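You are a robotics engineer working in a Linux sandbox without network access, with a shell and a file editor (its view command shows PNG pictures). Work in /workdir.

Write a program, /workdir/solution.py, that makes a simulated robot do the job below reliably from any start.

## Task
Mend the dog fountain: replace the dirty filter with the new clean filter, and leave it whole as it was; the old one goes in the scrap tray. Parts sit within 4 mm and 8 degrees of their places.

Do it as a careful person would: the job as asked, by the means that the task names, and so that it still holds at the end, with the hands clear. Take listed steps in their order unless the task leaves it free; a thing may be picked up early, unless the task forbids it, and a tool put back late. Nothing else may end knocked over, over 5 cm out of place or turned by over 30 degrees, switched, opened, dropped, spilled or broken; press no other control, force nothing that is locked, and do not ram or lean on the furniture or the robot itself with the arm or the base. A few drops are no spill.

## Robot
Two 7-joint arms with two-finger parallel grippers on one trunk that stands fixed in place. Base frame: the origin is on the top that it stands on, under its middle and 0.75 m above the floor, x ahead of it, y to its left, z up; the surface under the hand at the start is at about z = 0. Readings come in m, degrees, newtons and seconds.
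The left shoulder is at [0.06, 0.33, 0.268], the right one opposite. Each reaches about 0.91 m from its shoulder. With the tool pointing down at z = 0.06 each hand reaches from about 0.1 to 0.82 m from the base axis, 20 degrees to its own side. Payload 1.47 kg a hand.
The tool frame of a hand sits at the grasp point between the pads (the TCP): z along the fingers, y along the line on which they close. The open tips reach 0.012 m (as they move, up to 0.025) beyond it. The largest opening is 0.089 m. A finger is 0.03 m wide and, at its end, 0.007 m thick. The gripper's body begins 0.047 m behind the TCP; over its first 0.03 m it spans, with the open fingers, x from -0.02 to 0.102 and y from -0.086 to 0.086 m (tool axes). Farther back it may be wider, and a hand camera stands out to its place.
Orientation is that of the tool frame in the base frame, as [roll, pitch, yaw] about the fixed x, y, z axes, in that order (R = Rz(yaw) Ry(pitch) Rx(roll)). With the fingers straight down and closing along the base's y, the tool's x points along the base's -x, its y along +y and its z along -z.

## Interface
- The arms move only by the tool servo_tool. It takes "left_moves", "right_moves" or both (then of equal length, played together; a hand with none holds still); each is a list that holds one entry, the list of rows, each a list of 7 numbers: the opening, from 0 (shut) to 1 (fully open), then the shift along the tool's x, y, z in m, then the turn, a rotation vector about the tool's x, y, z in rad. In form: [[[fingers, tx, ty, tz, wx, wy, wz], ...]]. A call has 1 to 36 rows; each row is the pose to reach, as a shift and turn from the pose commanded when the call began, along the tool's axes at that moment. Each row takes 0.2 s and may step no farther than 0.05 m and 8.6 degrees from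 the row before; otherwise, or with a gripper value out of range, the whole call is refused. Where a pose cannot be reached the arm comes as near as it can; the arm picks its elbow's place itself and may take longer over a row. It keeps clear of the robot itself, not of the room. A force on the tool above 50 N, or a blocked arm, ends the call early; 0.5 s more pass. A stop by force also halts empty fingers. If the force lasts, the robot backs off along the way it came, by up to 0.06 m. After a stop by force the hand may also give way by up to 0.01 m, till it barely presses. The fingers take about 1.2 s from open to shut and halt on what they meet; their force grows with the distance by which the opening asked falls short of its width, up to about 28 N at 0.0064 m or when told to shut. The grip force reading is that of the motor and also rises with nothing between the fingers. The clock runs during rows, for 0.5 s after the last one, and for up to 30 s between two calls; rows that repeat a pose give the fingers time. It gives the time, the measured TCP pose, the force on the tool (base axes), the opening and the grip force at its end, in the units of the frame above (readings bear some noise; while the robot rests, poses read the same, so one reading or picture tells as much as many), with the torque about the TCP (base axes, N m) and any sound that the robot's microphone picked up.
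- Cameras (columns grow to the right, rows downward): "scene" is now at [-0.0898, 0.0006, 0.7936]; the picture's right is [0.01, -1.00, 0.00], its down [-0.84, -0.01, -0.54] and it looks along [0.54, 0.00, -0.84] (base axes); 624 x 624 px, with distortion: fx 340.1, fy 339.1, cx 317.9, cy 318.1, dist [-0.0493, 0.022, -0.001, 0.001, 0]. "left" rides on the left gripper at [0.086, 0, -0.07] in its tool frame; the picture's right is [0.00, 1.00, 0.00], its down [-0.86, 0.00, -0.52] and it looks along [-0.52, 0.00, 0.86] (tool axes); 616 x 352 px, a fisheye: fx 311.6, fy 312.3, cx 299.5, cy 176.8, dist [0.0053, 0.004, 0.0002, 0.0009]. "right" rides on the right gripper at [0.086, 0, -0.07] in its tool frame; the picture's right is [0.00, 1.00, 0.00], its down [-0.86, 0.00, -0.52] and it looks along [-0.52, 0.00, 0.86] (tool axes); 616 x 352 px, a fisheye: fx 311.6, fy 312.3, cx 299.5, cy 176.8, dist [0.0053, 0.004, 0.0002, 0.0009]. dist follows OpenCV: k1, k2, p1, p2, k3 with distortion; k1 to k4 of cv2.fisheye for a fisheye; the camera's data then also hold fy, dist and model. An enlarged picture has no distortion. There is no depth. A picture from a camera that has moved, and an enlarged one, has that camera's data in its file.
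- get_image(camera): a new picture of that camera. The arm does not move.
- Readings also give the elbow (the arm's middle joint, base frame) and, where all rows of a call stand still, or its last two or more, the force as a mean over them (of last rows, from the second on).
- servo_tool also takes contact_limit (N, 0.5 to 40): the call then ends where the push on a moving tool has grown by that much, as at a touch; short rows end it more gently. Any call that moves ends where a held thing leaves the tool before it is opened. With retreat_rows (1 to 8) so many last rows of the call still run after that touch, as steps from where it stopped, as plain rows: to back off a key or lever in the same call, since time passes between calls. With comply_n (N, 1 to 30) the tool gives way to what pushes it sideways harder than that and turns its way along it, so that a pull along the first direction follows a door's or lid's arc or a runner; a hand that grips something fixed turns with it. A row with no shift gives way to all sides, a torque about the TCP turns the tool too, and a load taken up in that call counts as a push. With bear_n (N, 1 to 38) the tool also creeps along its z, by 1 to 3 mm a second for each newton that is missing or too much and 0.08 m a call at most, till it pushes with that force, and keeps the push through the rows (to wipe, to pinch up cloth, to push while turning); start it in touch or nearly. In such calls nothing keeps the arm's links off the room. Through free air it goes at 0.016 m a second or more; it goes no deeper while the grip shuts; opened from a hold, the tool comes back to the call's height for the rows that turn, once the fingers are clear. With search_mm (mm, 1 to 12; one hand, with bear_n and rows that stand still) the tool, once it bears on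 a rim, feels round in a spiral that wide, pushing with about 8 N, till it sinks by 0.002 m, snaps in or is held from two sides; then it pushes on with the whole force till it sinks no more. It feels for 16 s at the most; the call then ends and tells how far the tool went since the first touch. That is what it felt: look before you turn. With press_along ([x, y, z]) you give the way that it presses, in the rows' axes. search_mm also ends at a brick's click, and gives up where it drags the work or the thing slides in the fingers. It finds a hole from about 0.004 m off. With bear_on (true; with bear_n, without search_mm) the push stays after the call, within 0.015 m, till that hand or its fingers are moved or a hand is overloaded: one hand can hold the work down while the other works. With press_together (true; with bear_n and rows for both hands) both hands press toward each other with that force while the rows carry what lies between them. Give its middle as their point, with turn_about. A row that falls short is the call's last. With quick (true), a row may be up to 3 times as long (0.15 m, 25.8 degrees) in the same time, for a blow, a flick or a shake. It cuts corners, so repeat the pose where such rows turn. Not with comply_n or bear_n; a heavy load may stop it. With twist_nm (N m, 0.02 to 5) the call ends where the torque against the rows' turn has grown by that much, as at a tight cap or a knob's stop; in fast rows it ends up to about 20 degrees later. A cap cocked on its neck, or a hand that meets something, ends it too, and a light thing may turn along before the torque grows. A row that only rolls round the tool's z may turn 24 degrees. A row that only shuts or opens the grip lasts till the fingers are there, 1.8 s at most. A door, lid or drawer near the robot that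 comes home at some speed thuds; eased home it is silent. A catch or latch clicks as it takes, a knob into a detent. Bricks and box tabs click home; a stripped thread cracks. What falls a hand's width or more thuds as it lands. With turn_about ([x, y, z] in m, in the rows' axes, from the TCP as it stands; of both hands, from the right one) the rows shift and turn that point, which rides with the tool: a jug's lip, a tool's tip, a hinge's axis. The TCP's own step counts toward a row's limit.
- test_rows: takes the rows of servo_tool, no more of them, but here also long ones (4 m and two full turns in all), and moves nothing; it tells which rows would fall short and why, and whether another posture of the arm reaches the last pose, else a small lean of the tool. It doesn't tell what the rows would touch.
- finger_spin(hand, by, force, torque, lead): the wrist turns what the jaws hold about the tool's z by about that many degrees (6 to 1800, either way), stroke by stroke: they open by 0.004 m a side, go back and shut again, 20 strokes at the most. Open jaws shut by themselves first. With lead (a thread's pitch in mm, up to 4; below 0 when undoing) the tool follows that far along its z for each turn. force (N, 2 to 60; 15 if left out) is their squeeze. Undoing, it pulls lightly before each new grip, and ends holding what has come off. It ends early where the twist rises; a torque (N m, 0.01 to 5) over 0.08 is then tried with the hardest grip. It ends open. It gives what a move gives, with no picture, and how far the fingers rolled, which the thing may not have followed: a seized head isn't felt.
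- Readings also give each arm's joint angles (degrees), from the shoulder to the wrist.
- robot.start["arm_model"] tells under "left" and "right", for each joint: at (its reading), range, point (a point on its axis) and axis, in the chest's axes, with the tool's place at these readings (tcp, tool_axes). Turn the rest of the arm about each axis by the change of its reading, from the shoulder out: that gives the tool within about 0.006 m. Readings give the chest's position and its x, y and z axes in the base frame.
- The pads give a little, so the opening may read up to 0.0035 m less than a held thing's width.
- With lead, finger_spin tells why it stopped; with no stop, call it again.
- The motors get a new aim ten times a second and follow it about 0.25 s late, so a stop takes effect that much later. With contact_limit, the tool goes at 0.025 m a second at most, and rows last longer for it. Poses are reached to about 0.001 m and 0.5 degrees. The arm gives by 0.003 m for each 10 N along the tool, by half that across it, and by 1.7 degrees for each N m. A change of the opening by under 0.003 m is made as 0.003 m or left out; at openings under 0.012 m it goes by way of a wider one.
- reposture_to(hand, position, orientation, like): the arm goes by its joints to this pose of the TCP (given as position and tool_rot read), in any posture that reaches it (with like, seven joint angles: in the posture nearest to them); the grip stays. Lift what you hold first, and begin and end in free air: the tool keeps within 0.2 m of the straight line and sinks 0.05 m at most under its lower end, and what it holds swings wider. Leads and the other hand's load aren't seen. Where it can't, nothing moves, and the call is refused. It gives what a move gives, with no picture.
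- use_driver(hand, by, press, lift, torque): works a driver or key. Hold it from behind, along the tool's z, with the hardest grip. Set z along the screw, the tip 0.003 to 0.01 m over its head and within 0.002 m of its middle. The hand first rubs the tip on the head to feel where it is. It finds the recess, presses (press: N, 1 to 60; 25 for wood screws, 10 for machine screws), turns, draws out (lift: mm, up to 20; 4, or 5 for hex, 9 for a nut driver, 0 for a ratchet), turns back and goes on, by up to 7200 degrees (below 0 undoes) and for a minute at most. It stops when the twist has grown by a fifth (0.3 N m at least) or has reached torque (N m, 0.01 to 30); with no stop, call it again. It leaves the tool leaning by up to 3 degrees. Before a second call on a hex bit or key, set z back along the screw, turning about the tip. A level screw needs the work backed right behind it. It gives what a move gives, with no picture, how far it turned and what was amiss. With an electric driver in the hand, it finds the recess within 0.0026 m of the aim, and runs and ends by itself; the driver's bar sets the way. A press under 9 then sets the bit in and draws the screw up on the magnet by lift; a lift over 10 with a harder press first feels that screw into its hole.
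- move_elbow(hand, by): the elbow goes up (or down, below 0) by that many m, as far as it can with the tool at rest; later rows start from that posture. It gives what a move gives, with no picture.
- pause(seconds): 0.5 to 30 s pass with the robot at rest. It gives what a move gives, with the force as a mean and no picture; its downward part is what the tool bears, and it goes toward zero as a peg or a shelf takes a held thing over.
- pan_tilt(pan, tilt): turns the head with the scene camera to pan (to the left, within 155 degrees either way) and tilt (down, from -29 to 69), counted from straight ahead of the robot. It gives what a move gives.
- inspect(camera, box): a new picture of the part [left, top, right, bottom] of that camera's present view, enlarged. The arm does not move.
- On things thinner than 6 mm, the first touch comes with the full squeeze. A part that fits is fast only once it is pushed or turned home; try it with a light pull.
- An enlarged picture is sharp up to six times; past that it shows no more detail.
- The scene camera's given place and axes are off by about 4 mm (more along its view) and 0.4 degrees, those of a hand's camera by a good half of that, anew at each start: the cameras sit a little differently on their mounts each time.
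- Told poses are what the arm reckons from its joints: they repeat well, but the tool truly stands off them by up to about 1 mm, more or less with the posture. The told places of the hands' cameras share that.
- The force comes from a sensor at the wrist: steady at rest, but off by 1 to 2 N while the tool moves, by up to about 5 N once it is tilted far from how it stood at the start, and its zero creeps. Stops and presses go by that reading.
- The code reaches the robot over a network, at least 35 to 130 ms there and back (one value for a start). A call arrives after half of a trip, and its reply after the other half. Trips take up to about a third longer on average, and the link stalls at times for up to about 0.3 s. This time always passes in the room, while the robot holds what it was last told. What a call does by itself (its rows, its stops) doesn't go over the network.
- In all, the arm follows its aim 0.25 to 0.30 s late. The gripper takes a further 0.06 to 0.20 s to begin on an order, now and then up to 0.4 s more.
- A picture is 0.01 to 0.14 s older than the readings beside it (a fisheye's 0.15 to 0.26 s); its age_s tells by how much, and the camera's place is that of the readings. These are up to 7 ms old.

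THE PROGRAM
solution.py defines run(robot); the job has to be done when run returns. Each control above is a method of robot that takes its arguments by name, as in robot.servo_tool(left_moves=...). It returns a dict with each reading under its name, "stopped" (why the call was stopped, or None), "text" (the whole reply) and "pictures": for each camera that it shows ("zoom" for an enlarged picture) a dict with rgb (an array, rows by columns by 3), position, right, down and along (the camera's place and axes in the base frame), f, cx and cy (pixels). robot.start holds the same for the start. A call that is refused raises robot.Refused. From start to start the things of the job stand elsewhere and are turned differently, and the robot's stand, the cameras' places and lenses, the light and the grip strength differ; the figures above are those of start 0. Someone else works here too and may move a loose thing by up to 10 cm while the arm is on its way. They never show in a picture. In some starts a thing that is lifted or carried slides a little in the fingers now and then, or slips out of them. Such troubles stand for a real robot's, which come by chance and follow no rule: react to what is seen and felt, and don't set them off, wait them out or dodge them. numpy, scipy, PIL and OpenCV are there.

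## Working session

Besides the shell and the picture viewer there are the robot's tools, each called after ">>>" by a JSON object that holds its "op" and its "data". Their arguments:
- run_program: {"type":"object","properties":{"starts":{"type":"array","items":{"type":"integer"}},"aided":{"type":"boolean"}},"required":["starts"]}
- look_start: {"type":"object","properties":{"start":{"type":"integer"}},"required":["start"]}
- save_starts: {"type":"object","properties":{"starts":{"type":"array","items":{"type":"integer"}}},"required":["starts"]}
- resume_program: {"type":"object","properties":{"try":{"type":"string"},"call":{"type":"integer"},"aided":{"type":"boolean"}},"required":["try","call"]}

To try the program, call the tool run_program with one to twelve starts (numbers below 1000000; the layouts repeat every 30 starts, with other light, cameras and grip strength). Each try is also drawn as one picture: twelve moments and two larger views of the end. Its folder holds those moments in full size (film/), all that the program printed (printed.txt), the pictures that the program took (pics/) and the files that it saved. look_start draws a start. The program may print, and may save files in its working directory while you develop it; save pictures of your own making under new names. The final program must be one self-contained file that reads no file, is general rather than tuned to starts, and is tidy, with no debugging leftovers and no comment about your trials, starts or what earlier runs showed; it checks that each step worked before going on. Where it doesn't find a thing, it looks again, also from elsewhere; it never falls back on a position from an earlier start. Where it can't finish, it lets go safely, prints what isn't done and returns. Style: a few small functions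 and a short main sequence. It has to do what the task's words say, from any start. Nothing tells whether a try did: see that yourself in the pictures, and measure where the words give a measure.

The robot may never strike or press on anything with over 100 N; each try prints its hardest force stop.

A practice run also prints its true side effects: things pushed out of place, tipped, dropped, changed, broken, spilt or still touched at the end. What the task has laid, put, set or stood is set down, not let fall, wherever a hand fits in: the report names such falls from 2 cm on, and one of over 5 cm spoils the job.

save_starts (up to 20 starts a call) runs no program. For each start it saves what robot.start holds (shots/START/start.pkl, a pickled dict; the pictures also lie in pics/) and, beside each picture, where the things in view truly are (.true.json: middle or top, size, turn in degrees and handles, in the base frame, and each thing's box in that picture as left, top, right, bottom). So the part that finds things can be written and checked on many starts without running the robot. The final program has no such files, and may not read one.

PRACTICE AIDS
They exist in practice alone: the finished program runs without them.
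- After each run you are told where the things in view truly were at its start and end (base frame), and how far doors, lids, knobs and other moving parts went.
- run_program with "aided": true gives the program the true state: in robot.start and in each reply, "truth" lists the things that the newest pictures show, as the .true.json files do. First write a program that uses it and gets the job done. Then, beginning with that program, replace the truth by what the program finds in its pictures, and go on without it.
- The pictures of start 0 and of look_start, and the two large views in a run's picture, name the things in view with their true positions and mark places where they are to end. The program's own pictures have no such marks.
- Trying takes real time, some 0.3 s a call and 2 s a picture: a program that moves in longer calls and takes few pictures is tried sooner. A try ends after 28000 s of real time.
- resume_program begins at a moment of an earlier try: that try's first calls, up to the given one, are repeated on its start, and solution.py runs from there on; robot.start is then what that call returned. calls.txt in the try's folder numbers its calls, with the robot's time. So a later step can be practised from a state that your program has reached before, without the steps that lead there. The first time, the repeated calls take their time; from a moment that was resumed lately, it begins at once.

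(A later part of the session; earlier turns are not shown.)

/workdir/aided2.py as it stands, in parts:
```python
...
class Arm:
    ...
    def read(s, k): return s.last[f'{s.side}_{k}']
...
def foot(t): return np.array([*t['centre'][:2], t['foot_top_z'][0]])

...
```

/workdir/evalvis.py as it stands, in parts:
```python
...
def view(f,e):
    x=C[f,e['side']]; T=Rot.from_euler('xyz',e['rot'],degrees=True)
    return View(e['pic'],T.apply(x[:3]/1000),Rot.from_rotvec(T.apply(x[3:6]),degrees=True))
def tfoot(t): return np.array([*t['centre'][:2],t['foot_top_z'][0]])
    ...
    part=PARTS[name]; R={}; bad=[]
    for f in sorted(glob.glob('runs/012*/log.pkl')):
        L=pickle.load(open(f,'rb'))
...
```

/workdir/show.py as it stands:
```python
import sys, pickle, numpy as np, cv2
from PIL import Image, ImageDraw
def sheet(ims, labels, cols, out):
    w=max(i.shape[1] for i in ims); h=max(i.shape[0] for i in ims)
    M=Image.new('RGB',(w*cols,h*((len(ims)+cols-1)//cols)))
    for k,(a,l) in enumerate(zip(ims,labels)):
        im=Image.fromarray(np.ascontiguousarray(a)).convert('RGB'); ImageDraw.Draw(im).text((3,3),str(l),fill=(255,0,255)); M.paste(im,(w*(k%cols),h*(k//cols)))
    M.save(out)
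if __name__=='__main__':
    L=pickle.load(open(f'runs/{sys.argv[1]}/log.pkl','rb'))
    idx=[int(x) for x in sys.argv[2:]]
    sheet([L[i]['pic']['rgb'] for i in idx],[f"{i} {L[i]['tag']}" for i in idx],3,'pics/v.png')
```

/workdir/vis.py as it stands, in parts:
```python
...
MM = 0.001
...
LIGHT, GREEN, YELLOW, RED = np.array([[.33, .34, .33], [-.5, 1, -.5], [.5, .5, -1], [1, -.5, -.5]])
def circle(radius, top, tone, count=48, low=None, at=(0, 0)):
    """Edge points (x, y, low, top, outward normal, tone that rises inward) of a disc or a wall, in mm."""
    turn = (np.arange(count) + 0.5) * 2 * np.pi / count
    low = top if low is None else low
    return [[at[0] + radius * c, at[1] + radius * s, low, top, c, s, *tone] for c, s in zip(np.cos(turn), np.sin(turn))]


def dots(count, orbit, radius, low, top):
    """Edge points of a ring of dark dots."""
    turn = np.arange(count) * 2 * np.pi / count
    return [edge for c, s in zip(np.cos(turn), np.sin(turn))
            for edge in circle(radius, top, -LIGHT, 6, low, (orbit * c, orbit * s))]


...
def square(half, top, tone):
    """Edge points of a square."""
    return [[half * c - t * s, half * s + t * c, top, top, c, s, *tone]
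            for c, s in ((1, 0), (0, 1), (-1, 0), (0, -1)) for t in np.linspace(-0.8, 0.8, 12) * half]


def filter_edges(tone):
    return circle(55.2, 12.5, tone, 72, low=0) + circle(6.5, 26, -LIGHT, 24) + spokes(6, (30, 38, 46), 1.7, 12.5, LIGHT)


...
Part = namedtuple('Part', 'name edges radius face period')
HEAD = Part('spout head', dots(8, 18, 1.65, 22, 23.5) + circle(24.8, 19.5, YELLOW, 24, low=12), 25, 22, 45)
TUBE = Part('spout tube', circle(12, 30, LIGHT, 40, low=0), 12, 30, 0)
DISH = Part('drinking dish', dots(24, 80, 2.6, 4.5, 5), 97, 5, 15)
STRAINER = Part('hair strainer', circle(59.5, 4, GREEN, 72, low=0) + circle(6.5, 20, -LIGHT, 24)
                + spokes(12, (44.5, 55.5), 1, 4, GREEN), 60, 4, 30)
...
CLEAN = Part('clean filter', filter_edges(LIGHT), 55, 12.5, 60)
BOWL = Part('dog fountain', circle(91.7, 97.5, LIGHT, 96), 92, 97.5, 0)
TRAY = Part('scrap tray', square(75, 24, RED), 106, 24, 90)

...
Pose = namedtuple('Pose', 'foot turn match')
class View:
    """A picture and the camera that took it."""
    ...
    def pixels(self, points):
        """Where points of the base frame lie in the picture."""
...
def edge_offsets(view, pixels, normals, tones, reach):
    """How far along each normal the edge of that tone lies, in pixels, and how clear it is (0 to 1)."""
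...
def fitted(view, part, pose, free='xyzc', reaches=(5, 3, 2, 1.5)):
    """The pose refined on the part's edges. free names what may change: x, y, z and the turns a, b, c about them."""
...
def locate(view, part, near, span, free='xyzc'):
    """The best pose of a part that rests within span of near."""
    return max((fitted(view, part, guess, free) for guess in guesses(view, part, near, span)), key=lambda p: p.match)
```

```bash
cd /workdir && for s in 11 6 18; do echo == $s; grep -E "=====|DRIVE -1|touch|pressed|pushed" runs/014_start$s/printed.txt | sed -E 's/dish \[[^]]*\] //; s/:-?[0-9]+\/-?[0-9]+\//:/g; s/\[\(\[.*//' | cut -c1-330 | head -$([ $s = 6 ] && echo 10 || echo 11); done
```

```text
== 11
===== B (0, 0)
touch 0.64 tilt [0.22 0.21 0.13] 0.79 head-dish [-0.49  0.02 59.27] 
  DRIVE -1 0.0:2 -0.4:4 -0.5:4 -1.1:4
  DRIVE -1 0.0:3 -0.1:4 -0.4:5 -0.7:6 -0.9:7 -1.7:7 -2.0:8 -2.3:10 -2.5:12 -2.6:12 -2.8:13 -3.2:15 -3.4:16 -3.9:18 -4.0:18 -4.2:19 -4.4:21 -7.7:16['snap'] -7.7:17 -7.7:19 -7.8:21 -7.8:22 -7.8:24 -7.8:26 -7.8:28 -7.8:28 -7.8:30 -7.9:32 -7.9:33
pressed 0.83 tilt [-0.46  0.06 -0.03] 0.85 head-dish [-1.23 -0.01 51.32] 
===== A (0, 0)
touch 0.66 tilt [-0.26  0.14  0.2 ] 0.79 head-dish [-0.75 -0.75 60.43] 
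  DRIVE -1 0.0:3 0.0:5 -0.1:5 -0.2:8 -0.2:9 -0.2:11 -0.2:12 -0.2:13 -0.2:15 -0.3:16 -0.4:16 -4.8:11 -4.8:13 -4.9:14 -5.3:16 -5.5:18 -5.8:19 -5.9:19 -6.0:20 -9.4:16['snap'] -9.4:17 -9.5:21 -9.5:21 -9.5:22 -9.5:24
pushed 0.62 tilt [-0.82 -0.16  0.18] 0.81 head-dish [-1.04 -0.04 51.17] 
  DRIVE -1 -0.1:3 -0.1:4 -0.1:5 -0.2:8 -0.2:9 -0.2:11 -0.2:12 -0.2:14 -0.3:15 -0.3:14 -0.3:18 -0.3:18 -0.3:20 -0.4:20 -0.4:22 -0.4:24 -0.4:26 -0.4:27 -0.4:28 -0.4:29 -0.4:31 -0.4:33
pressed 0.82 tilt [-0.49  0.34  0.22] 0.85 head-dish [-1.22 -0.04 51.16] 
== 6
===== B (0, 0)
touch 0.66 tilt [-0.4   0.95 -0.14] 0.79 head-dish [-0.41  0.41 59.84] 
  DRIVE -1 0.0:2 -0.4:4
  DRIVE -1 0.1:2 0.1:5 -0.6:5 -1.0:6 -1.3:8 -1.6:9 -1.7:10 -1.9:11 -3.2:12 -3.3:12 -3.4:15 -3.4:14 -3.7:16 -3.9:18 -4.0:20 -4.2:21 -4.4:23 -4.7:23 -4.8:25 -5.0:26 -5.2:28 -5.4:29 -9.0:24['snap'] -9.1:26 -9.1:28 -9.2:30 -9.2:31 -9.2:33
pressed 0.81 tilt [-0.76  0.56 -0.11] 0.83 head-dish [-0.62  0.37 51.29] 
===== A (0, 0)
touch 0.66 tilt [-0.45  1.24 -0.04] 0.75 head-dish [-0.66  0.05 60.37] 
  DRIVE -1 -0.2:2 -0.6:5 -0.6:7 -1.2:6 -1.5:8 -1.8:9 -1.9:10 -2.3:11 -3.5:12 -3.6:12 -3.6:14 -3.8:16 -4.0:17 -4.2:19 -4.4:21 -4.5:20 -4.5:22 -4.8:24 -5.0:25
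pushed 0.64 tilt [-1.51  1.45 -0.1 ] 0.75 head-dish [-0.97  0.55 55.32] 
  DRIVE -1 0.0:2 0.0:5 0.0:7 0.0:9 -0.1:10 -0.1:12 -0.1:14 -0.1:15 -0.1:17 -0.1:19 -0.1:20 -0.1:21 -0.1:23 -0.2:25 -0.3:26 -0.4:26 -0.5:28 -0.9:30 -4.6:23['snap'] -4.6:26 -4.7:28 -4.7:30 -4.7:31 -4.8:33
== 18
===== B (0, 0)
touch 0.64 tilt [ 0.19 -0.03 -0.25] 0.83 head-dish [-1.52 -0.66 60.31] 
  DRIVE -1 -0.1:2 -0.3:4
  DRIVE -1 -0.9:0 -1.3:1 -1.3:3 -1.7:4 -2.3:5 -2.7:6 -2.9:7 -3.1:7 -3.5:9 -3.9:10 -4.4:12 -4.5:13 -5.1:14 -5.1:14 -6.7:13 -7.7:13['snap'] -8.7:13 -8.8:16 -8.8:18 -8.8:20 -8.8:21 -8.8:23 -8.8:24 -8.8:26 -8.8:28 -8.8:30 -8.8:31 -8.9:33
pressed 0.78 tilt [-0.29 -0.48  0.04] 0.92 head-dish [-0.55 -0.35 51.23] 
===== A (0, 0)
touch 0.65 tilt [-0.17 -0.11 -0.04] 0.79 head-dish [-1.39 -0.77 60.06] 
  DRIVE -1 0.0:2 0.0:5 -0.1:7 -2.3:4 -2.4:4 -3.1:5 -3.4:7 -3.4:7 -3.7:9 -4.2:11 -4.5:12 -4.8:13 -5.3:14 -5.4:15 -6.9:12 -8.4:13['snap'] -9.1:14 -9.1:16 -9.2:18 -9.2:20 -9.2:22 -9.2:23 -9.2:25
pushed 0.63 tilt [-0.51  0.5  -0.11] 0.77 head-dish [-0.85 -0.39 50.91] 
  DRIVE -1 0.0:2 -0.1:5 -0.1:7 -0.1:9 -0.1:10 -0.2:12 -0.2:14 -0.2:16 -0.2:17 -0.2:19 -0.3:20 -0.3:23 -0.3:24 -0.3:25 -0.3:27 -0.3:29 -0.3:29 -0.3:32
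pressed 0.81 tilt [-0.13  0.13 -0.04] 0.9 head-dish [-0.64 -0.41 51.17] 
```

```bash
cd /workdir && cat > tunehead.py <<'E'
from evalvis import *
import json
from PIL import Image
S=[]
for f in sorted(glob.glob('runs/012*/log.pkl')):
    L=pickle.load(open(f,'rb'))
    for e in L[:8]:
        v=view(f,e); c=tfoot(e['truth']['drinking dish'])
        d=fitted(v,DISH,locate(v,DISH,c,0.01),'xyzabc'); S.append((e['tag']+str(round(e['rot'][1]/25)),v,d))
def pic(fn):
    j=json.load(open(fn+'.json')); j={k:(np.array(x) if isinstance(x,list) else x) for k,x in j.items()}; j['rgb']=np.array(Image.open(fn+'.png').convert('RGB')); return j
for s,y in ((6,0),(11,0),(18,0.1)):
    fn=sorted(glob.glob(f'runs/014_start{s}/pics/*_left.png'))[1][:-4]; j=pic(fn)
    if s==6: print({k:x for k,x in j.items() if k!='rgb'}); print(json.load(open('runs/013_start6/pics/041_zoom.json')))
    v=View(j); d=max((locate(v,DISH,np.array([.336,y,z]),0.02) for z in (.098,.104,.11)),key=lambda p:p.match); S.append(('grip',v,fitted(v,DISH,d,'xyzabc')))
def model(q): return Part('h',dots(8,q[0],q[1],q[2],q[3])+circle(q[4],q[5],YELLOW,24,low=q[6]),25,22,45)
def errs(q,free='xyzabc'):
    P=model(q); out=[]
    for tag,v,d in S:
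        t=Pose(d.foot+d.turn.apply([0,0,0.0505]),d.turn,0); p=fitted(v,P,t,free,(2,1.5))
        out.append([*(p.foot-t.foot)*1000,*(p.turn*t.turn.inv()).as_rotvec(degrees=True)[:2],p.match])
    return np.array(out)
def report(q):
    E=errs(q); T=np.array([s[0] for s in S])
    for t in sorted(set(T)): print(t.ljust(20),'med',np.median(E[T==t],0),'sd',E[T==t].std(0)[:5])
def resid(q):
    E=np.array(model(q).edges); out=[]
    for (tag,v,d),(tgt,nrm,cl,face) in zip(S,OBS):
        px=v.pixels(d.foot+d.turn.apply(np.c_[E[:,:2],50.5+np.where(face,E[:,2],E[:,3])]*MM)); out.append(cl*((px-tgt)*nrm).sum(1))
    return np.concatenate(out)
q=np.array([18,1.65,22,23.5,24.8,19.5,12.]); report(q)
for it in range(2):
    OBS=[]; E=np.array(model(q).edges)
    for tag,v,d in S:
        face=((d.turn.inv().apply(v.eye-d.foot)[:2]/MM-E[:,:2])*E[:,4:6]).sum(1)>0
        P=np.c_[E[:,:2],50.5+np.where(face,E[:,2],E[:,3])]*MM; px=v.pixels(d.foot+d.turn.apply(P))
        tg=v.pixels(d.foot+d.turn.apply(P+np.c_[-E[:,5],E[:,4],0*E[:,0]]*1e-5))-px; n=tg[:,::-1]*[-1,1]/np.linalg.norm(tg,axis=1,keepdims=True)
        o,cl=edge_offsets(v,px,n,E[:,6:],2); OBS.append((px+o[:,None]*n,n,cl,face))
    s=least_squares(resid,q,loss='cauchy',f_scale=0.3); q=s.x; print(q,np.median(abs(s.fun)))
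report(q)
E
python3 tunehead.py
```

```text
{'position': array([0.25, 0.  , 0.26]), 'right': array([ 0.,  1., -0.]), 'down': array([0.86, 0.  , 0.52]), 'along': array([ 0.52, -0.  , -0.86]), 'f': 311.6, 'cx': 299.5, 'cy': 176.8, 'fy': 312.3, 'dist': array([0.01, 0.  , 0.  , 0.  ]), 'model': 'fisheye', 'age_s': 0.258}
{'position': [0.2505, -0.1378, 0.1777], 'right': [-0.004, 0.7033, 0.711], 'down': [0.8533, -0.3684, 0.3691], 'along': [0.5214, 0.608, -0.5987], 'f': 862.8, 'cx': -595.4, 'cy': 46.3, 'age_s': 0.23}
above spout head0    med [ 0.89 -0.11 -1.21  0.   -0.88  0.94] sd [0.27 0.16 0.34 0.18 0.23]
calib-1              med [ 0.02  0.01 -0.26 -0.18  0.39  1.  ] sd [0.22 0.22 0.32 0.22 0.32]
calib0               med [ 1.02  0.   -0.85  0.08 -0.88  0.91] sd [0.26 0.07 0.3  0.16 0.23]
close spout head0    med [ 0.74 -0.15 -0.54  0.02 -1.04  0.88] sd [0.42 0.14 0.38 0.16 0.31]
grip                 med [ 1.31 -0.11 -0.46  0.02 -1.56  0.81] sd [0.61 0.14 0.37 0.15 0.34]
[18.12  1.7  22.9  23.34 24.61 19.96 12.83] 0.2352267257447241
[18.1   1.73 22.9  23.29 24.63 19.92 13.26] 0.23928385984755496
above spout head0    med [ 0.14 -0.1  -0.35 -0.02 -0.33  1.  ] sd [0.19 0.14 0.22 0.14 0.18]
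calib-1              med [-0.29  0.02  0.26 -0.2   0.79  1.  ] sd [0.13 0.12 0.21 0.42 0.2 ]
calib0               med [ 0.26 -0.   -0.21  0.04 -0.32  1.  ] sd [0.15 0.06 0.17 0.1  0.17]
close spout head0    med [ 0.18 -0.13 -0.15  0.09 -0.49  0.99] sd [0.18 0.14 0.14 0.13 0.15]
grip                 med [ 0.14 -0.12 -0.03  0.19 -0.68  0.88] sd [0.34 0.14 0.27 0.17 0.2 ]
```

```bash
cd /workdir && python3 - <<'E'
src=open('tunehead.py').read()
src=src[:src.index('q=np.array([18,')]
exec(src)
for name,m in (('dots only',lambda q:Part('h',dots(8,18.1,1.73,22.9,23.3),25,22,45)),('dots b',lambda q:Part('h',dots(8,18.1,1.7,22.3,23.4),25,22,45)),('12 rim',lambda q:Part('h',dots(8,18.1,1.73,22.9,23.3)+circle(24.6,20,YELLOW,12,low=13.3),25,22,45)),('rim lower',lambda q:Part('h',dots(8,18.1,1.73,22.9,23.3)+circle(24.6,20,YELLOW,16,low=14),25,22,45))):
    model=m; print(name); report(None)
E
cat > evalstart.py <<'E'
from evalvis import *
for s in range(30):
    st=pickle.load(open(f'shots/{s}/start.pkl','rb'))
    import json
    T={}
    for fn in glob.glob(f'shots/{s}/pics/*.true.json'):
        j=json.load(open(fn)); j=j if isinstance(j,list) else list(j.values())[0]
        for t in j: T[t['name']]=t
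    row=[]
    for part,z in ((HEAD,0.1545),(DISH,0.104),(CLEAN,0.006),(TRAY,0.006)):
        for cam in ('scene','left','right'):
            if part is DISH and cam=='scene' or part in (CLEAN,TRAY) and cam!='scene': continue
            v=View(st['pictures'][cam]); t0=time.time()
            p=locate(v,part,np.array([0.36,0,z]),0.5 if part in (CLEAN,TRAY) else 0.25,'xyc')
            row.append(f"{part.name.split()[1][:4]}/{cam[0]} {np.linalg.norm(p.foot[:2]-T[part.name]['centre'][:2])*1000:3.0f} {p.match:.2f}")
    print(s,' | '.join(row),round(time.time()-t0,1))
E
python3 evalstart.py
```

```text
{'position': array([0.25, 0.  , 0.26]), 'right': array([ 0.,  1., -0.]), 'down': array([0.86, 0.  , 0.52]), 'along': array([ 0.52, -0.  , -0.86]), 'f': 311.6, 'cx': 299.5, 'cy': 176.8, 'fy': 312.3, 'dist': array([0.01, 0.  , 0.  , 0.  ]), 'model': 'fisheye', 'age_s': 0.258}
{'position': [0.2505, -0.1378, 0.1777], 'right': [-0.004, 0.7033, 0.711], 'down': [0.8533, -0.3684, 0.3691], 'along': [0.5214, 0.608, -0.5987], 'f': 862.8, 'cx': -595.4, 'cy': 46.3, 'age_s': 0.23}
dots only
above spout head0    med [ 0.12 -0.13 -0.29 -0.11 -0.4   1.  ] sd [0.27 0.2  0.33 0.34 0.27]
calib-1              med [ 0.2   0.03 -0.3  -0.07 -0.03  1.  ] sd [0.28 0.33 0.36 0.46 0.44]
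calib0               med [ 0.04  0.    0.03  0.03 -0.35  1.  ] sd [0.22 0.11 0.23 0.23 0.27]
close spout head0    med [-0.   -0.13 -0.    0.16 -0.38  0.99] sd [0.22 0.16 0.19 0.21 0.39]
grip                 med [-0.21 -0.18  0.09 -0.08 -0.92  0.83] sd [0.28 0.15 0.27 0.09 0.52]
dots b
above spout head0    med [-0.13 -0.12 -0.23 -0.01 -0.01  0.99] sd [0.33 0.2  0.56 0.33 0.37]
calib-1              med [ 0.17  0.05 -0.19 -0.09  0.07  1.  ] sd [0.29 0.39 0.44 0.57 0.48]
calib0               med [0.01 0.03 0.03 0.07 0.05 0.96] sd [0.23 0.09 0.27 0.18 0.36]
close spout head0    med [-0.32 -0.14  0.23 -0.01  0.09  0.92] sd [0.16 0.16 0.18 0.31 0.32]
grip                 med [-0.28 -0.15  0.15  0.14  0.17  0.88] sd [0.31 0.09 0.33 0.31 0.15]
12 rim
above spout head0    med [-0.03 -0.09 -0.22 -0.04 -0.18  1.  ] sd [0.23 0.15 0.27 0.19 0.19]
calib-1              med [-0.29  0.02  0.26 -0.12  0.83  1.  ] sd [0.14 0.12 0.22 0.43 0.24]
calib0               med [ 0.14  0.03 -0.12  0.04 -0.22  1.  ] sd [0.17 0.08 0.19 0.16 0.2 ]
close spout head0    med [ 0.06 -0.11 -0.06  0.13 -0.3   0.99] sd [0.22 0.14 0.13 0.14 0.29]
grip                 med [-0.17 -0.11  0.12 -0.13 -0.15  0.92] sd [0.33 0.18 0.24 0.21 0.39]
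rim lower
above spout head0    med [-0.26 -0.13  0.17 -0.08 -0.03  1.  ] sd [0.16 0.13 0.18 0.12 0.16]
calib-1              med [-0.38  0.05  0.51 -0.17  0.94  1.  ] sd [0.17 0.19 0.22 0.54 0.25]
calib0               med [-0.19 -0.    0.33 -0.04 -0.2   1.  ] sd [0.14 0.08 0.2  0.16 0.21]
close spout head0    med [-0.31 -0.11  0.32  0.2  -0.68  0.98] sd [0.12 0.17 0.11 0.15 0.16]
grip                 med [-0.32 -0.16  0.3  -0.03 -1.07  0.88] sd [0.19 0.17 0.16 0.07 0.12]Traceback (most recent call last):
  File "/workdir/evalstart.py", line 8, in <module>
    for t in j: T[t['name']]=t
             ^
TypeError: 'float' object is not iterable
```

```bash
cd /workdir && python3 - <<'E'
v=open('vis.py').read()
v=v.replace("dots(8, 18, 1.65, 22, 23.5) + circle(24.8, 19.5, YELLOW, 24, low=12)","dots(8, 18.1, 1.73, 22.9, 23.3) + circle(24.6, 20, YELLOW, 12, low=13.3)")
v=v.replace("circle(59.5, 4, GREEN","circle(59.7, 4, GREEN").replace("circle(91.7, 97.5","circle(91.9, 97.5").replace("circle(55.2, 12.5","circle(55.4, 12.5").replace("square(75, 24, RED), 106, 24","square(75, 25, RED), 106, 25")
open('vis.py','w').write(v)
import json; j=json.load(open('shots/0/pics/000_scene.true.json')) if __import__('os').path.exists('shots/0/pics/000_scene.true.json') else None
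print(j and list(j))
s=open('evalstart.py').read().replace("list(j.values())[0]","[x for x in j.values() if isinstance(x,list)][0]"); open('evalstart.py','w').write(s)
E
python3 evalstart.py
```

```text
['time_s', 'things']
0 head/s  10 0.98 | head/l   3 0.92 | head/r   3 1.00 | dish/l   3 0.59 | dish/r   3 0.83 | filt/s  16 0.68 | tray/s   6 0.50 0.9
1 head/s   3 0.86 | head/l   1 1.00 | head/r   3 1.00 | dish/l   0 0.95 | dish/r   3 0.88 | filt/s   4 0.67 | tray/s  12 0.54 0.9
2 head/s  12 1.00 | head/l   5 0.93 | head/r   5 1.00 | dish/l   5 0.60 | dish/r   6 0.72 | filt/s  20 0.81 | tray/s  18 0.52 0.9
3 head/s   8 1.00 | head/l   1 0.97 | head/r   1 1.00 | dish/l   0 0.77 | dish/r   1 0.98 | filt/s  11 0.71 | tray/s  19 0.52 0.9
4 head/s   2 0.97 | head/l   1 1.00 | head/r   6 1.00 | dish/l   1 0.96 | dish/r   6 0.75 | filt/s   1 0.64 | tray/s  10 0.54 0.9Traceback (most recent call last):
  File "/workdir/evalstart.py", line 15, in <module>
    row.append(f"{part.name.split()[1][:4]}/{cam[0]} {np.linalg.norm(p.foot[:2]-T[part.name]['centre'][:2])*1000:3.0f} {p.match:.2f}")
                                                                                ~^^^^^^^^^^^
KeyError: 'scrap tray'
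```

```bash
cd /workdir && sed -i "s/    row=\[\]/    row=[]; T['scrap tray']={'centre':np.array(T['drinking dish']['centre'])+[0.1,-0.36,0]}/" evalstart.py && python3 evalstart.py | tail -25
```

```text
5 head/s   3 0.88 | head/l   3 0.95 | head/r   3 1.00 | dish/l   5 0.39 | dish/r   3 0.77 | filt/s   6 0.64 | tray/s   8 0.50 0.9
6 head/s   6 0.98 | head/l   2 1.00 | head/r   5 1.00 | dish/l   3 0.57 | dish/r   5 0.89 | filt/s   5 0.70 | tray/s   6 0.52 0.9
7 head/s   3 0.93 | head/l   4 1.00 | head/r   2 1.00 | dish/l   4 0.53 | dish/r   2 1.00 | filt/s   1 0.65 | tray/s   8 0.52 0.9
8 head/s   5 1.00 | head/l   1 0.98 | head/r   0 1.00 | dish/l   2 0.70 | dish/r   0 0.83 | filt/s   4 0.73 | tray/s  16 0.52 0.8
9 head/s   5 1.00 | head/l   2 1.00 | head/r   2 0.98 | dish/l   2 1.00 | dish/r   3 0.65 | filt/s   4 0.77 | tray/s  15 0.62 0.9
10 head/s   6 0.90 | head/l   4 0.92 | head/r 343 0.37 | dish/l   4 0.55 | dish/r   1 0.42 | filt/s   9 0.70 | tray/s   5 0.65 0.9
11 head/s   6 0.97 | head/l   6 0.92 | head/r   4 1.00 | dish/l   5 0.46 | dish/r   5 0.82 | filt/s   5 0.63 | tray/s  17 0.52 0.9
12 head/s   2 0.98 | head/l   6 0.95 | head/r   3 1.00 | dish/l   5 0.69 | dish/r   3 0.73 | filt/s   6 0.71 | tray/s  13 0.52 0.9
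13 head/s  14 0.93 | head/l   1 1.00 | head/r   2 1.00 | dish/l   1 0.97 | dish/r   2 0.83 | filt/s  20 0.68 | tray/s  12 0.52 0.8
14 head/s   6 0.95 | head/l   5 0.85 | head/r   1 1.00 | dish/l   5 0.44 | dish/r   1 0.99 | filt/s   6 0.76 | tray/s  16 0.75 0.8
15 head/s   2 0.92 | head/l   4 1.00 | head/r   5 0.80 | dish/l   4 0.89 | dish/r   5 0.38 | filt/s   2 0.69 | tray/s  12 0.77 0.8
16 head/s   4 1.00 | head/l   3 1.00 | head/r   1 1.00 | dish/l   3 0.83 | dish/r   1 1.00 | filt/s   3 0.68 | tray/s 920 0.54 0.8
17 head/s   2 1.00 | head/l   2 0.98 | head/r   2 1.00 | dish/l   3 0.83 | dish/r   2 0.97 | filt/s   4 0.80 | tray/s   8 0.50 0.8
18 head/s   2 0.95 | head/l   3 1.00 | head/r   4 1.00 | dish/l   3 1.00 | dish/r   4 0.97 | filt/s   5 0.67 | tray/s  13 0.75 0.9
19 head/s   4 1.00 | head/l   2 1.00 | head/r   4 1.00 | dish/l   2 0.89 | dish/r   4 0.92 | filt/s   8 0.79 | tray/s   8 0.50 0.9
20 head/s   8 0.95 | head/l   4 0.98 | head/r   6 1.00 | dish/l   4 0.58 | dish/r   6 0.88 | filt/s  15 0.74 | tray/s  10 0.52 0.8
21 head/s   9 0.93 | head/l   2 1.00 | head/r 333 0.44 | dish/l   2 0.97 | dish/r 343 0.32 | filt/s   8 0.66 | tray/s  21 0.75 0.8
22 head/s   3 1.00 | head/l   0 1.00 | head/r   1 1.00 | dish/l   1 1.00 | dish/r   1 0.99 | filt/s   5 0.61 | tray/s   4 0.52 0.8
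23 head/s   3 0.98 | head/l   5 0.92 | head/r   2 1.00 | dish/l   4 0.46 | dish/r   2 0.89 | filt/s   3 0.72 | tray/s  14 0.52 0.8
24 head/s   3 1.00 | head/l   1 0.98 | head/r   6 0.97 | dish/l   1 0.72 | dish/r   5 0.57 | filt/s   2 0.75 | tray/s 922 0.54 0.9
25 head/s   7 1.00 | head/l   4 1.00 | head/r   3 1.00 | dish/l   4 0.99 | dish/r   3 0.66 | filt/s   9 0.68 | tray/s 352 0.55 0.8
26 head/s   5 0.97 | head/l   1 0.98 | head/r   3 1.00 | dish/l   1 0.82 | dish/r   3 0.72 | filt/s   8 0.64 | tray/s   7 0.60 0.9
27 head/s  11 1.00 | head/l   1 1.00 | head/r   1 0.97 | dish/l   1 0.82 | dish/r   1 0.86 | filt/s  13 0.79 | tray/s 923 0.54 0.9
28 head/s  10 1.00 | head/l   1 1.00 | head/r   0 1.00 | dish/l   1 0.97 | dish/r   0 0.90 | filt/s  14 0.70 | tray/s  18 0.52 0.9
29 head/s   8 0.98 | head/l   3 1.00 | head/r   3 1.00 | dish/l   3 0.89 | dish/r   4 0.81 | filt/s  10 0.68 | tray/s   2 0.52 0.9
```

```bash
cd /workdir && cat > main.py <<'E'
"""Replace the filter of a dog fountain.

The spout, the dish and the strainer come off the fountain's stem and wait on the board, the dirty filter
goes in the scrap tray, and everything goes back on the stem over the clean filter. Every part is found by
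fitting a model of its edges to the pictures, and is threaded and pushed home by feel.
"""
from collections import namedtuple
from dataclasses import dataclass

import cv2
import numpy as np
from scipy import ndimage
from scipy.optimize import least_squares
from scipy.spatial.transform import Rotation as Rot

MM = 0.001
UP = np.array([0.0, 0.0, 1.0])
LEVEL = np.array([1.0, 1.0, 0.0])

BOARD = 6 * MM          # top of the work board
STEM_TOP = 148 * MM     # the fountain's stem, over which the parts are threaded
SPIGOT_TOP = 164 * MM   # the tube's spigot, which takes the head
TRAVEL = 220 * MM       # a hand at this height clears the whole fountain
FINGER = 25.3 * MM      # from the TCP to the shut fingertips
SPAN = 88.8 * MM        # the fingers' full opening
GIVE = 0.2 * MM         # how far a hand is moved for each newton of unwanted load


class Trouble(Exception):
    """A step did not work."""


# ---------------------------------------------------------------------------------------------- the parts

# Colour tones, as weights of red, green and blue.
LIGHT, GREEN, YELLOW = np.array([[0.33, 0.34, 0.33], [-0.5, 1, -0.5], [0.5, 0.5, -1]])


def round_about(count, phase=0.0):
    """Cosines and sines of count evenly spread directions."""
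    angles = (np.arange(count) + phase) * 2 * np.pi / count
    return zip(np.cos(angles), np.sin(angles))


def wall(radius, low, top, tone, count, x=0.0, y=0.0):
    """Edge points of a round wall: x, y, low and top in mm, the outward normal, and the tone that rises inward."""
    return [[x + radius * c, y + radius * s, low, top, c, s, *tone] for c, s in round_about(count, 0.5)]


def dots(count, orbit, radius, low, top):
    """Edge points of a ring of dark dots."""
    return [edge for c, s in round_about(count) for edge in wall(radius, low, top, -LIGHT, 6, orbit * c, orbit * s)]


def spokes(count, radii, half, top, tone):
    """Edge points on both sides of radial bars."""
    return [[r * c - side * half * s, r * s + side * half * c, top, top, -side * s, side * c, *tone]
            for c, s in round_about(count) for r in radii for side in (-1, 1)]


def square(half, low, top, tone):
    """Edge points of a square wall."""
    return [[half * c - along * s, half * s + along * c, low, top, c, s, *tone]
            for c, s in round_about(4) for along in np.linspace(-0.8, 0.8, 12) * half]


def filter_edges(tone):
    return wall(55.4, 0, 12.5, tone, 72) + wall(6.5, 26, 26, -LIGHT, 24) + spokes(6, (30, 38, 46), 1.7, 12.5, LIGHT)


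@dataclass(frozen=True, eq=False)
class Part:
    """What a part looks like and how it is handled; mm, degrees and newtons."""
    name: str
    edges: list
    radius: float
    face: float         # height of its main outline over its foot
    period: float       # the turn after which it looks the same
    seat: float = 6     # height of its foot when it is in its place
    width: float = 32   # where it is gripped
    grip: float = 0     # height of the fingertips over its foot
    lean: float = 0     # of the hand; a lean lets the stem pass the palm
    push: float = 5     # what it takes to seat it
    tight: bool = False


HEAD = Part('spout head', dots(8, 18.1, 1.73, 22.9, 23.3) + wall(24.6, 13.3, 20, YELLOW, 12), 25, 22, 45,
            seat=154.5, width=50, grip=5, push=20, tight=True)
TUBE = Part('spout tube', wall(12, 0, 30, LIGHT, 40), 12, 30, 0, seat=124, width=24, grip=8, push=18, tight=True)
DISH = Part('drinking dish', dots(24, 80, 2.6, 4.5, 5), 97, 5, 15, seat=104, grip=6)
STRAINER = Part('hair strainer', wall(59.7, 0, 4, GREEN, 72) + wall(6.5, 20, 20, -LIGHT, 24)
                + spokes(12, (44.5, 55.5), 1, 4, GREEN), 60, 4, 30, seat=82, grip=10, lean=25)
DIRTY = Part('dirty filter', filter_edges(YELLOW), 55, 12.5, 60, seat=56, grip=17.8, lean=25)
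CLEAN = Part('clean filter', filter_edges(LIGHT), 55, 12.5, 60, seat=56, grip=17.8, lean=25)
BOWL = Part('bowl', wall(91.9, 97.5, 97.5, LIGHT, 96), 92, 97.5, 0, grip=120, lean=25)
TRAY = Part('scrap tray', square(75, 8, 25, -GREEN), 106, 25, 90, grip=80, lean=25)

# ------------------------------------------------------------------------------------------------- seeing

# foot: the middle of a part's underside; turn: its rotation; match: the share of its edges that a picture bears out.
Pose = namedtuple('Pose', 'foot turn match', defaults=[0.0])
SEEN = 0.5


class View:
    """A picture and the camera that took it, corrected by a shift and a turn."""

    def __init__(self, picture, shift=0.0, turn=Rot.identity()):
        self.lens, self.rgb = picture, picture['rgb'].astype(np.float32)
        self.eye = picture['position'] + shift
        self.axes = turn.apply([picture['right'], picture['down'], picture['along']])

    def pixels(self, points):
        """Where points of the base frame lie in the picture."""
        lens, k = self.lens, self.lens['dist']
        x, y, z = np.moveaxis((points - self.eye) @ self.axes.T, -1, 0)
        off_axis = np.hypot(x, y) + 1e-12
        angle = np.arctan2(off_axis, z)
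        if lens['model'] == 'fisheye':
            x, y = np.array([x, y]) * angle * np.polyval([*k[::-1], 1], angle ** 2) / off_axis
        else:
            x, y = np.array([x, y]) * np.tan(np.minimum(angle, 1.1)) / off_axis
            rr = x * x + y * y
            scale = np.polyval([k[4], k[1], k[0], 1], rr) + 2 * (k[2] * y + k[3] * x)
            x, y = x * scale + k[3] * rr, y * scale + k[2] * rr
        return np.stack([lens['f'] * x + lens['cx'], lens['fy'] * y + lens['cy']], -1)

    def colours(self, pixels):
        """The colours at a 2-d array of pixel places, NaN outside the picture."""
        return cv2.remap(self.rgb, pixels.astype(np.float32), None, cv2.INTER_LINEAR, borderValue=(np.nan,) * 3)


def turned(axis, degrees):
    return Rot.from_euler(axis, degrees, degrees=True)


def yaw_of(turn):
    return turn.as_euler('xyz', degrees=True)[2]


def tilt_of(turn):
    return np.degrees(np.arccos(min(turn.apply(UP)[2], 1.0)))


def best(poses):
    return max(poses, key=lambda pose: pose.match)


def guesses(view, part, near, span):
    """The three level poses within span of near, and as high, at which the part's main outline matches best."""
    edges = np.array([edge for edge in part.edges if abs(edge[3] - part.face) < 4])
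    step = float(np.clip(part.radius / 35, 1, 1.5))
    size, border = 2 * int(span / MM / step) + 1, int(part.radius / step) + 2
    line = (np.arange(size + 2 * border) - size // 2 - border) * step * MM
    feet = near + np.stack(np.meshgrid(line, line, 0.0, indexing='ij'), -1)[:, :, 0]
    image = cv2.GaussianBlur(view.colours(view.pixels(feet + UP * part.face * MM)), None, 0.9)
    tones, tone_of = np.unique(edges[:, 6:], axis=0, return_inverse=True)
    slopes = np.array([np.gradient(image @ tone) / (image.mean(-1) + 30) for tone in tones], np.float32)
    slopes = np.nan_to_num(slopes / (np.linalg.norm(slopes, axis=1, keepdims=True) + 0.02))
    yaws = np.linspace(-0.5, 0.5, int(np.radians(part.period) * part.radius / step / 2) + 2)[1:] * part.period
    scores = np.zeros((len(yaws), size, size), np.float32)
    for score, yaw in zip(scores, yaws):
        spin = turned('z', yaw).as_matrix()[:2, :2].T
        cells = np.rint(edges[:, :2] @ spin / step).astype(int) + border
        for (i, j), (nx, ny), tone in zip(cells, (edges[:, 4:6] @ spin).tolist(), tone_of.ravel()):
            score -= nx * slopes[tone, 0, i:i + size, j:j + size] + ny * slopes[tone, 1, i:i + size, j:j + size]
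    top = scores.max(0)
    peaks = np.argwhere(top == ndimage.maximum_filter(top, 7))
    peaks = peaks[np.argsort(-top[tuple(peaks.T)])[:3]]
    return [Pose(feet[i + border, j + border], turned('z', yaws[scores[:, i, j].argmax()])) for i, j in peaks]


def edge_offsets(view, pixels, normals, tones, reach):
    """How many pixels along each normal the edge of that tone lies, and how clear it is (0 to 1)."""
    along = np.arange(-reach - 1.5, reach + 1.6, 0.5)
    colours = view.colours(pixels[:, None] + along[:, None] * normals[:, None])
    level = np.einsum('nsc,nc->ns', colours, tones)
    fall = np.nan_to_num((level[:, :-4] - level[:, 4:]) / (colours.mean((1, 2))[:, None] + 30))
    along = along[2:-2]
    at = 1 + np.argmax((np.cbrt(fall) * (1 - 0.3 * (along / reach) ** 2))[:, 1:-1], axis=1)
    before, peak, after = (fall[np.arange(len(at)), at + k] for k in (-1, 0, 1))
    between = np.clip((after - before) / np.maximum(2 * peak - before - after, 1e-6), -2, 2)
    return along[at] + 0.25 * between, np.clip(peak / 0.04 - 0.3, 0, 1)


def refined(view, part, pose, free, reach):
    """One round of fitting a pose to the edges that lie within reach pixels of it."""
    edges = np.array(part.edges)
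    axes = np.eye(6)[['xyzXYZ'.index(name) for name in free]]
    eye = pose.turn.inv().apply(view.eye - pose.foot) / MM
    facing = ((eye[:2] - edges[:, :2]) * edges[:, 4:6]).sum(1) > 0
    points = np.c_[edges[:, :2], np.where(facing, edges[:, 2], edges[:, 3])] * MM

    def changed(change):
        shift, spin = np.split(change @ axes, 2)
        return pose.foot + shift * MM, Rot.from_rotvec(spin, degrees=True) * pose.turn

    def gaps(change):
        foot, turn = changed(change)
        return ((view.pixels(foot + turn.apply(points)) - pixels) * normals).sum(1) - offsets

    pixels = view.pixels(pose.foot + pose.turn.apply(points))
    tangents = view.pixels(pose.foot + pose.turn.apply(points + np.cross(UP, edges[:, 4:7] * LEVEL) * 1e-5)) - pixels
    normals = tangents[:, ::-1] * [-1, 1] / np.linalg.norm(tangents, axis=1, keepdims=True)
    offsets, clear = edge_offsets(view, pixels, normals, edges[:, 6:], reach)
    change = least_squares(lambda change: np.r_[clear * gaps(change), 0.05 * change], np.zeros(len(free)),
                           loss='cauchy', f_scale=reach / 6, max_nfev=12).x
    return Pose(*changed(change), np.mean(clear * (abs(gaps(change)) < 0.9)))


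def fitted(view, part, pose, free='xyzZ'):
    """The pose fitted to the part's edges; free names the shifts (x, y, z) and turns (X, Y, Z) that may change."""
    for reach in (5, 3, 2, 1.5):
        pose = refined(view, part, pose, free, reach)
    return pose


def locate(view, part, near, span, free='xyzZ'):
    """The best pose of a part that stands within span of near."""
    return best(fitted(view, part, guess, free) for guess in guesses(view, part, near, span))


def in_fingers(view, part, pose):
    """The pose of a held part, which may have slid or swung a little from the given one."""
    pivot = pose.foot + pose.turn.apply(UP) * (part.grip + 7) * MM
    swings = [turned('y', angle) for angle in (0, -5, 5, -11, 11)]
    return best(fitted(view, part, Pose(pivot + swing.apply(pose.foot - pivot) - UP * slide * MM, swing * pose.turn),
                       'xyzXYZ') for slide in (0, 3, 7) for swing in swings)
E
cat > evalheld.py <<'E'
import pickle, glob, sys, time
from main import *
from show import sheet
np.set_printoptions(linewidth=200,suppress=True,precision=2)
C=pickle.load(open('calib_db.pkl','rb'))
PARTS={p.name:p for p in (HEAD,TUBE,DISH,STRAINER,DIRTY,CLEAN,TRAY)}; PARTS['dog fountain']=BOWL
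def view(f,e):
    x=C.get((f,e['side']),np.zeros(6)); T=Rot.from_euler('xyz',e['rot'],degrees=True)
    return View(e['pic'],T.apply(x[:3]/1000),Rot.from_rotvec(T.apply(x[3:6]),degrees=True))
def tfoot(t): return np.array([*t['centre'][:2],t['foot_top_z'][0]])
def draw(v,part,pose):
    im=v.lens['rgb'].copy(); E=np.array(part.edges); eye=pose.turn.inv().apply(v.eye-pose.foot)/MM
    facing=((eye[:2]-E[:,:2])*E[:,4:6]).sum(1)>0
    for u in v.pixels(pose.foot+pose.turn.apply(np.c_[E[:,:2],np.where(facing,E[:,2],E[:,3])]*MM)):
        if np.all(np.isfinite(u)) and abs(u).max()<2000: cv2.circle(im,(int(round(u[0])),int(round(u[1]))),1,(255,0,255),-1)
    return im
if __name__=='__main__':
  R={}; bad=[]
  for f in sorted(glob.glob('runs/012*/log.pkl')):
    L=pickle.load(open(f,'rb'))
    for i,e in enumerate(L):
        name=e['tag'][5:]
        if not e['tag'].startswith('held') or name=='spout tube' or e['width']<0.02 or name not in e['truth']: continue
        part=PARTS[name]; t=e['truth'][name]; v=view(f,e); t0=time.time()
        g=np.array(t['centre'])-UP*t['size'][2]/2
        p=in_fingers(v,part,Pose(g+[0.001,0.0005,0.004],turned('z',t['yaw']+1)))
        c=p.foot+p.turn.apply(UP)*t['size'][2]/2
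        err=[*(c-t['centre'])*1000,tilt_of(p.turn)-t['tilt'],p.match,time.time()-t0,t['tilt']]
        R.setdefault(name,[]).append(err)
        if np.abs(err[:3]).max()>2 or abs(err[3])>2 or p.match<0.4: bad.append((draw(v,part,p),f'{f[9:-8]} {i} {np.array(err)}'))
  for k,r in R.items():
    r=np.array(r); print(k,len(r),'med',np.median(r,0),'sd',r.std(0)[:4],'minmatch',np.sort(r[:,4])[:3],'maxtilt',r[:,6].max())
  print(len(bad))
  if bad: sheet([b[0] for b in bad[:9]],[b[1] for b in bad[:9]],3,'pics/v.png')
E
python3 evalheld.py
```

```text
spout head 48 med [-0.98  0.06  0.29  0.39  0.93  0.42  0.  ] sd [0.5  0.43 0.49 0.47] minmatch [0.87 0.87 0.87] maxtilt 1.0
drinking dish 36 med [-0.22 -0.02  0.24  0.13  0.78  0.5   0.  ] sd [0.66 0.47 0.65 0.1 ] minmatch [0.68 0.73 0.74] maxtilt 5.0
hair strainer 48 med [ 0.53 -0.02  0.67  0.59  0.69  0.48  0.  ] sd [0.46 0.34 0.56 0.17] minmatch [0.62 0.65 0.65] maxtilt 1.0
dirty filter 24 med [0.49 0.07 0.49 0.26 0.69 0.44 0.  ] sd [0.5  0.29 0.52 0.21] minmatch [0.52 0.56 0.57] maxtilt 1.0
clean filter 24 med [ 0.48 -0.    0.8   0.16  0.78  0.42  0.  ] sd [0.51 0.35 0.51 0.18] minmatch [0.72 0.73 0.74] maxtilt 1.0
7
```

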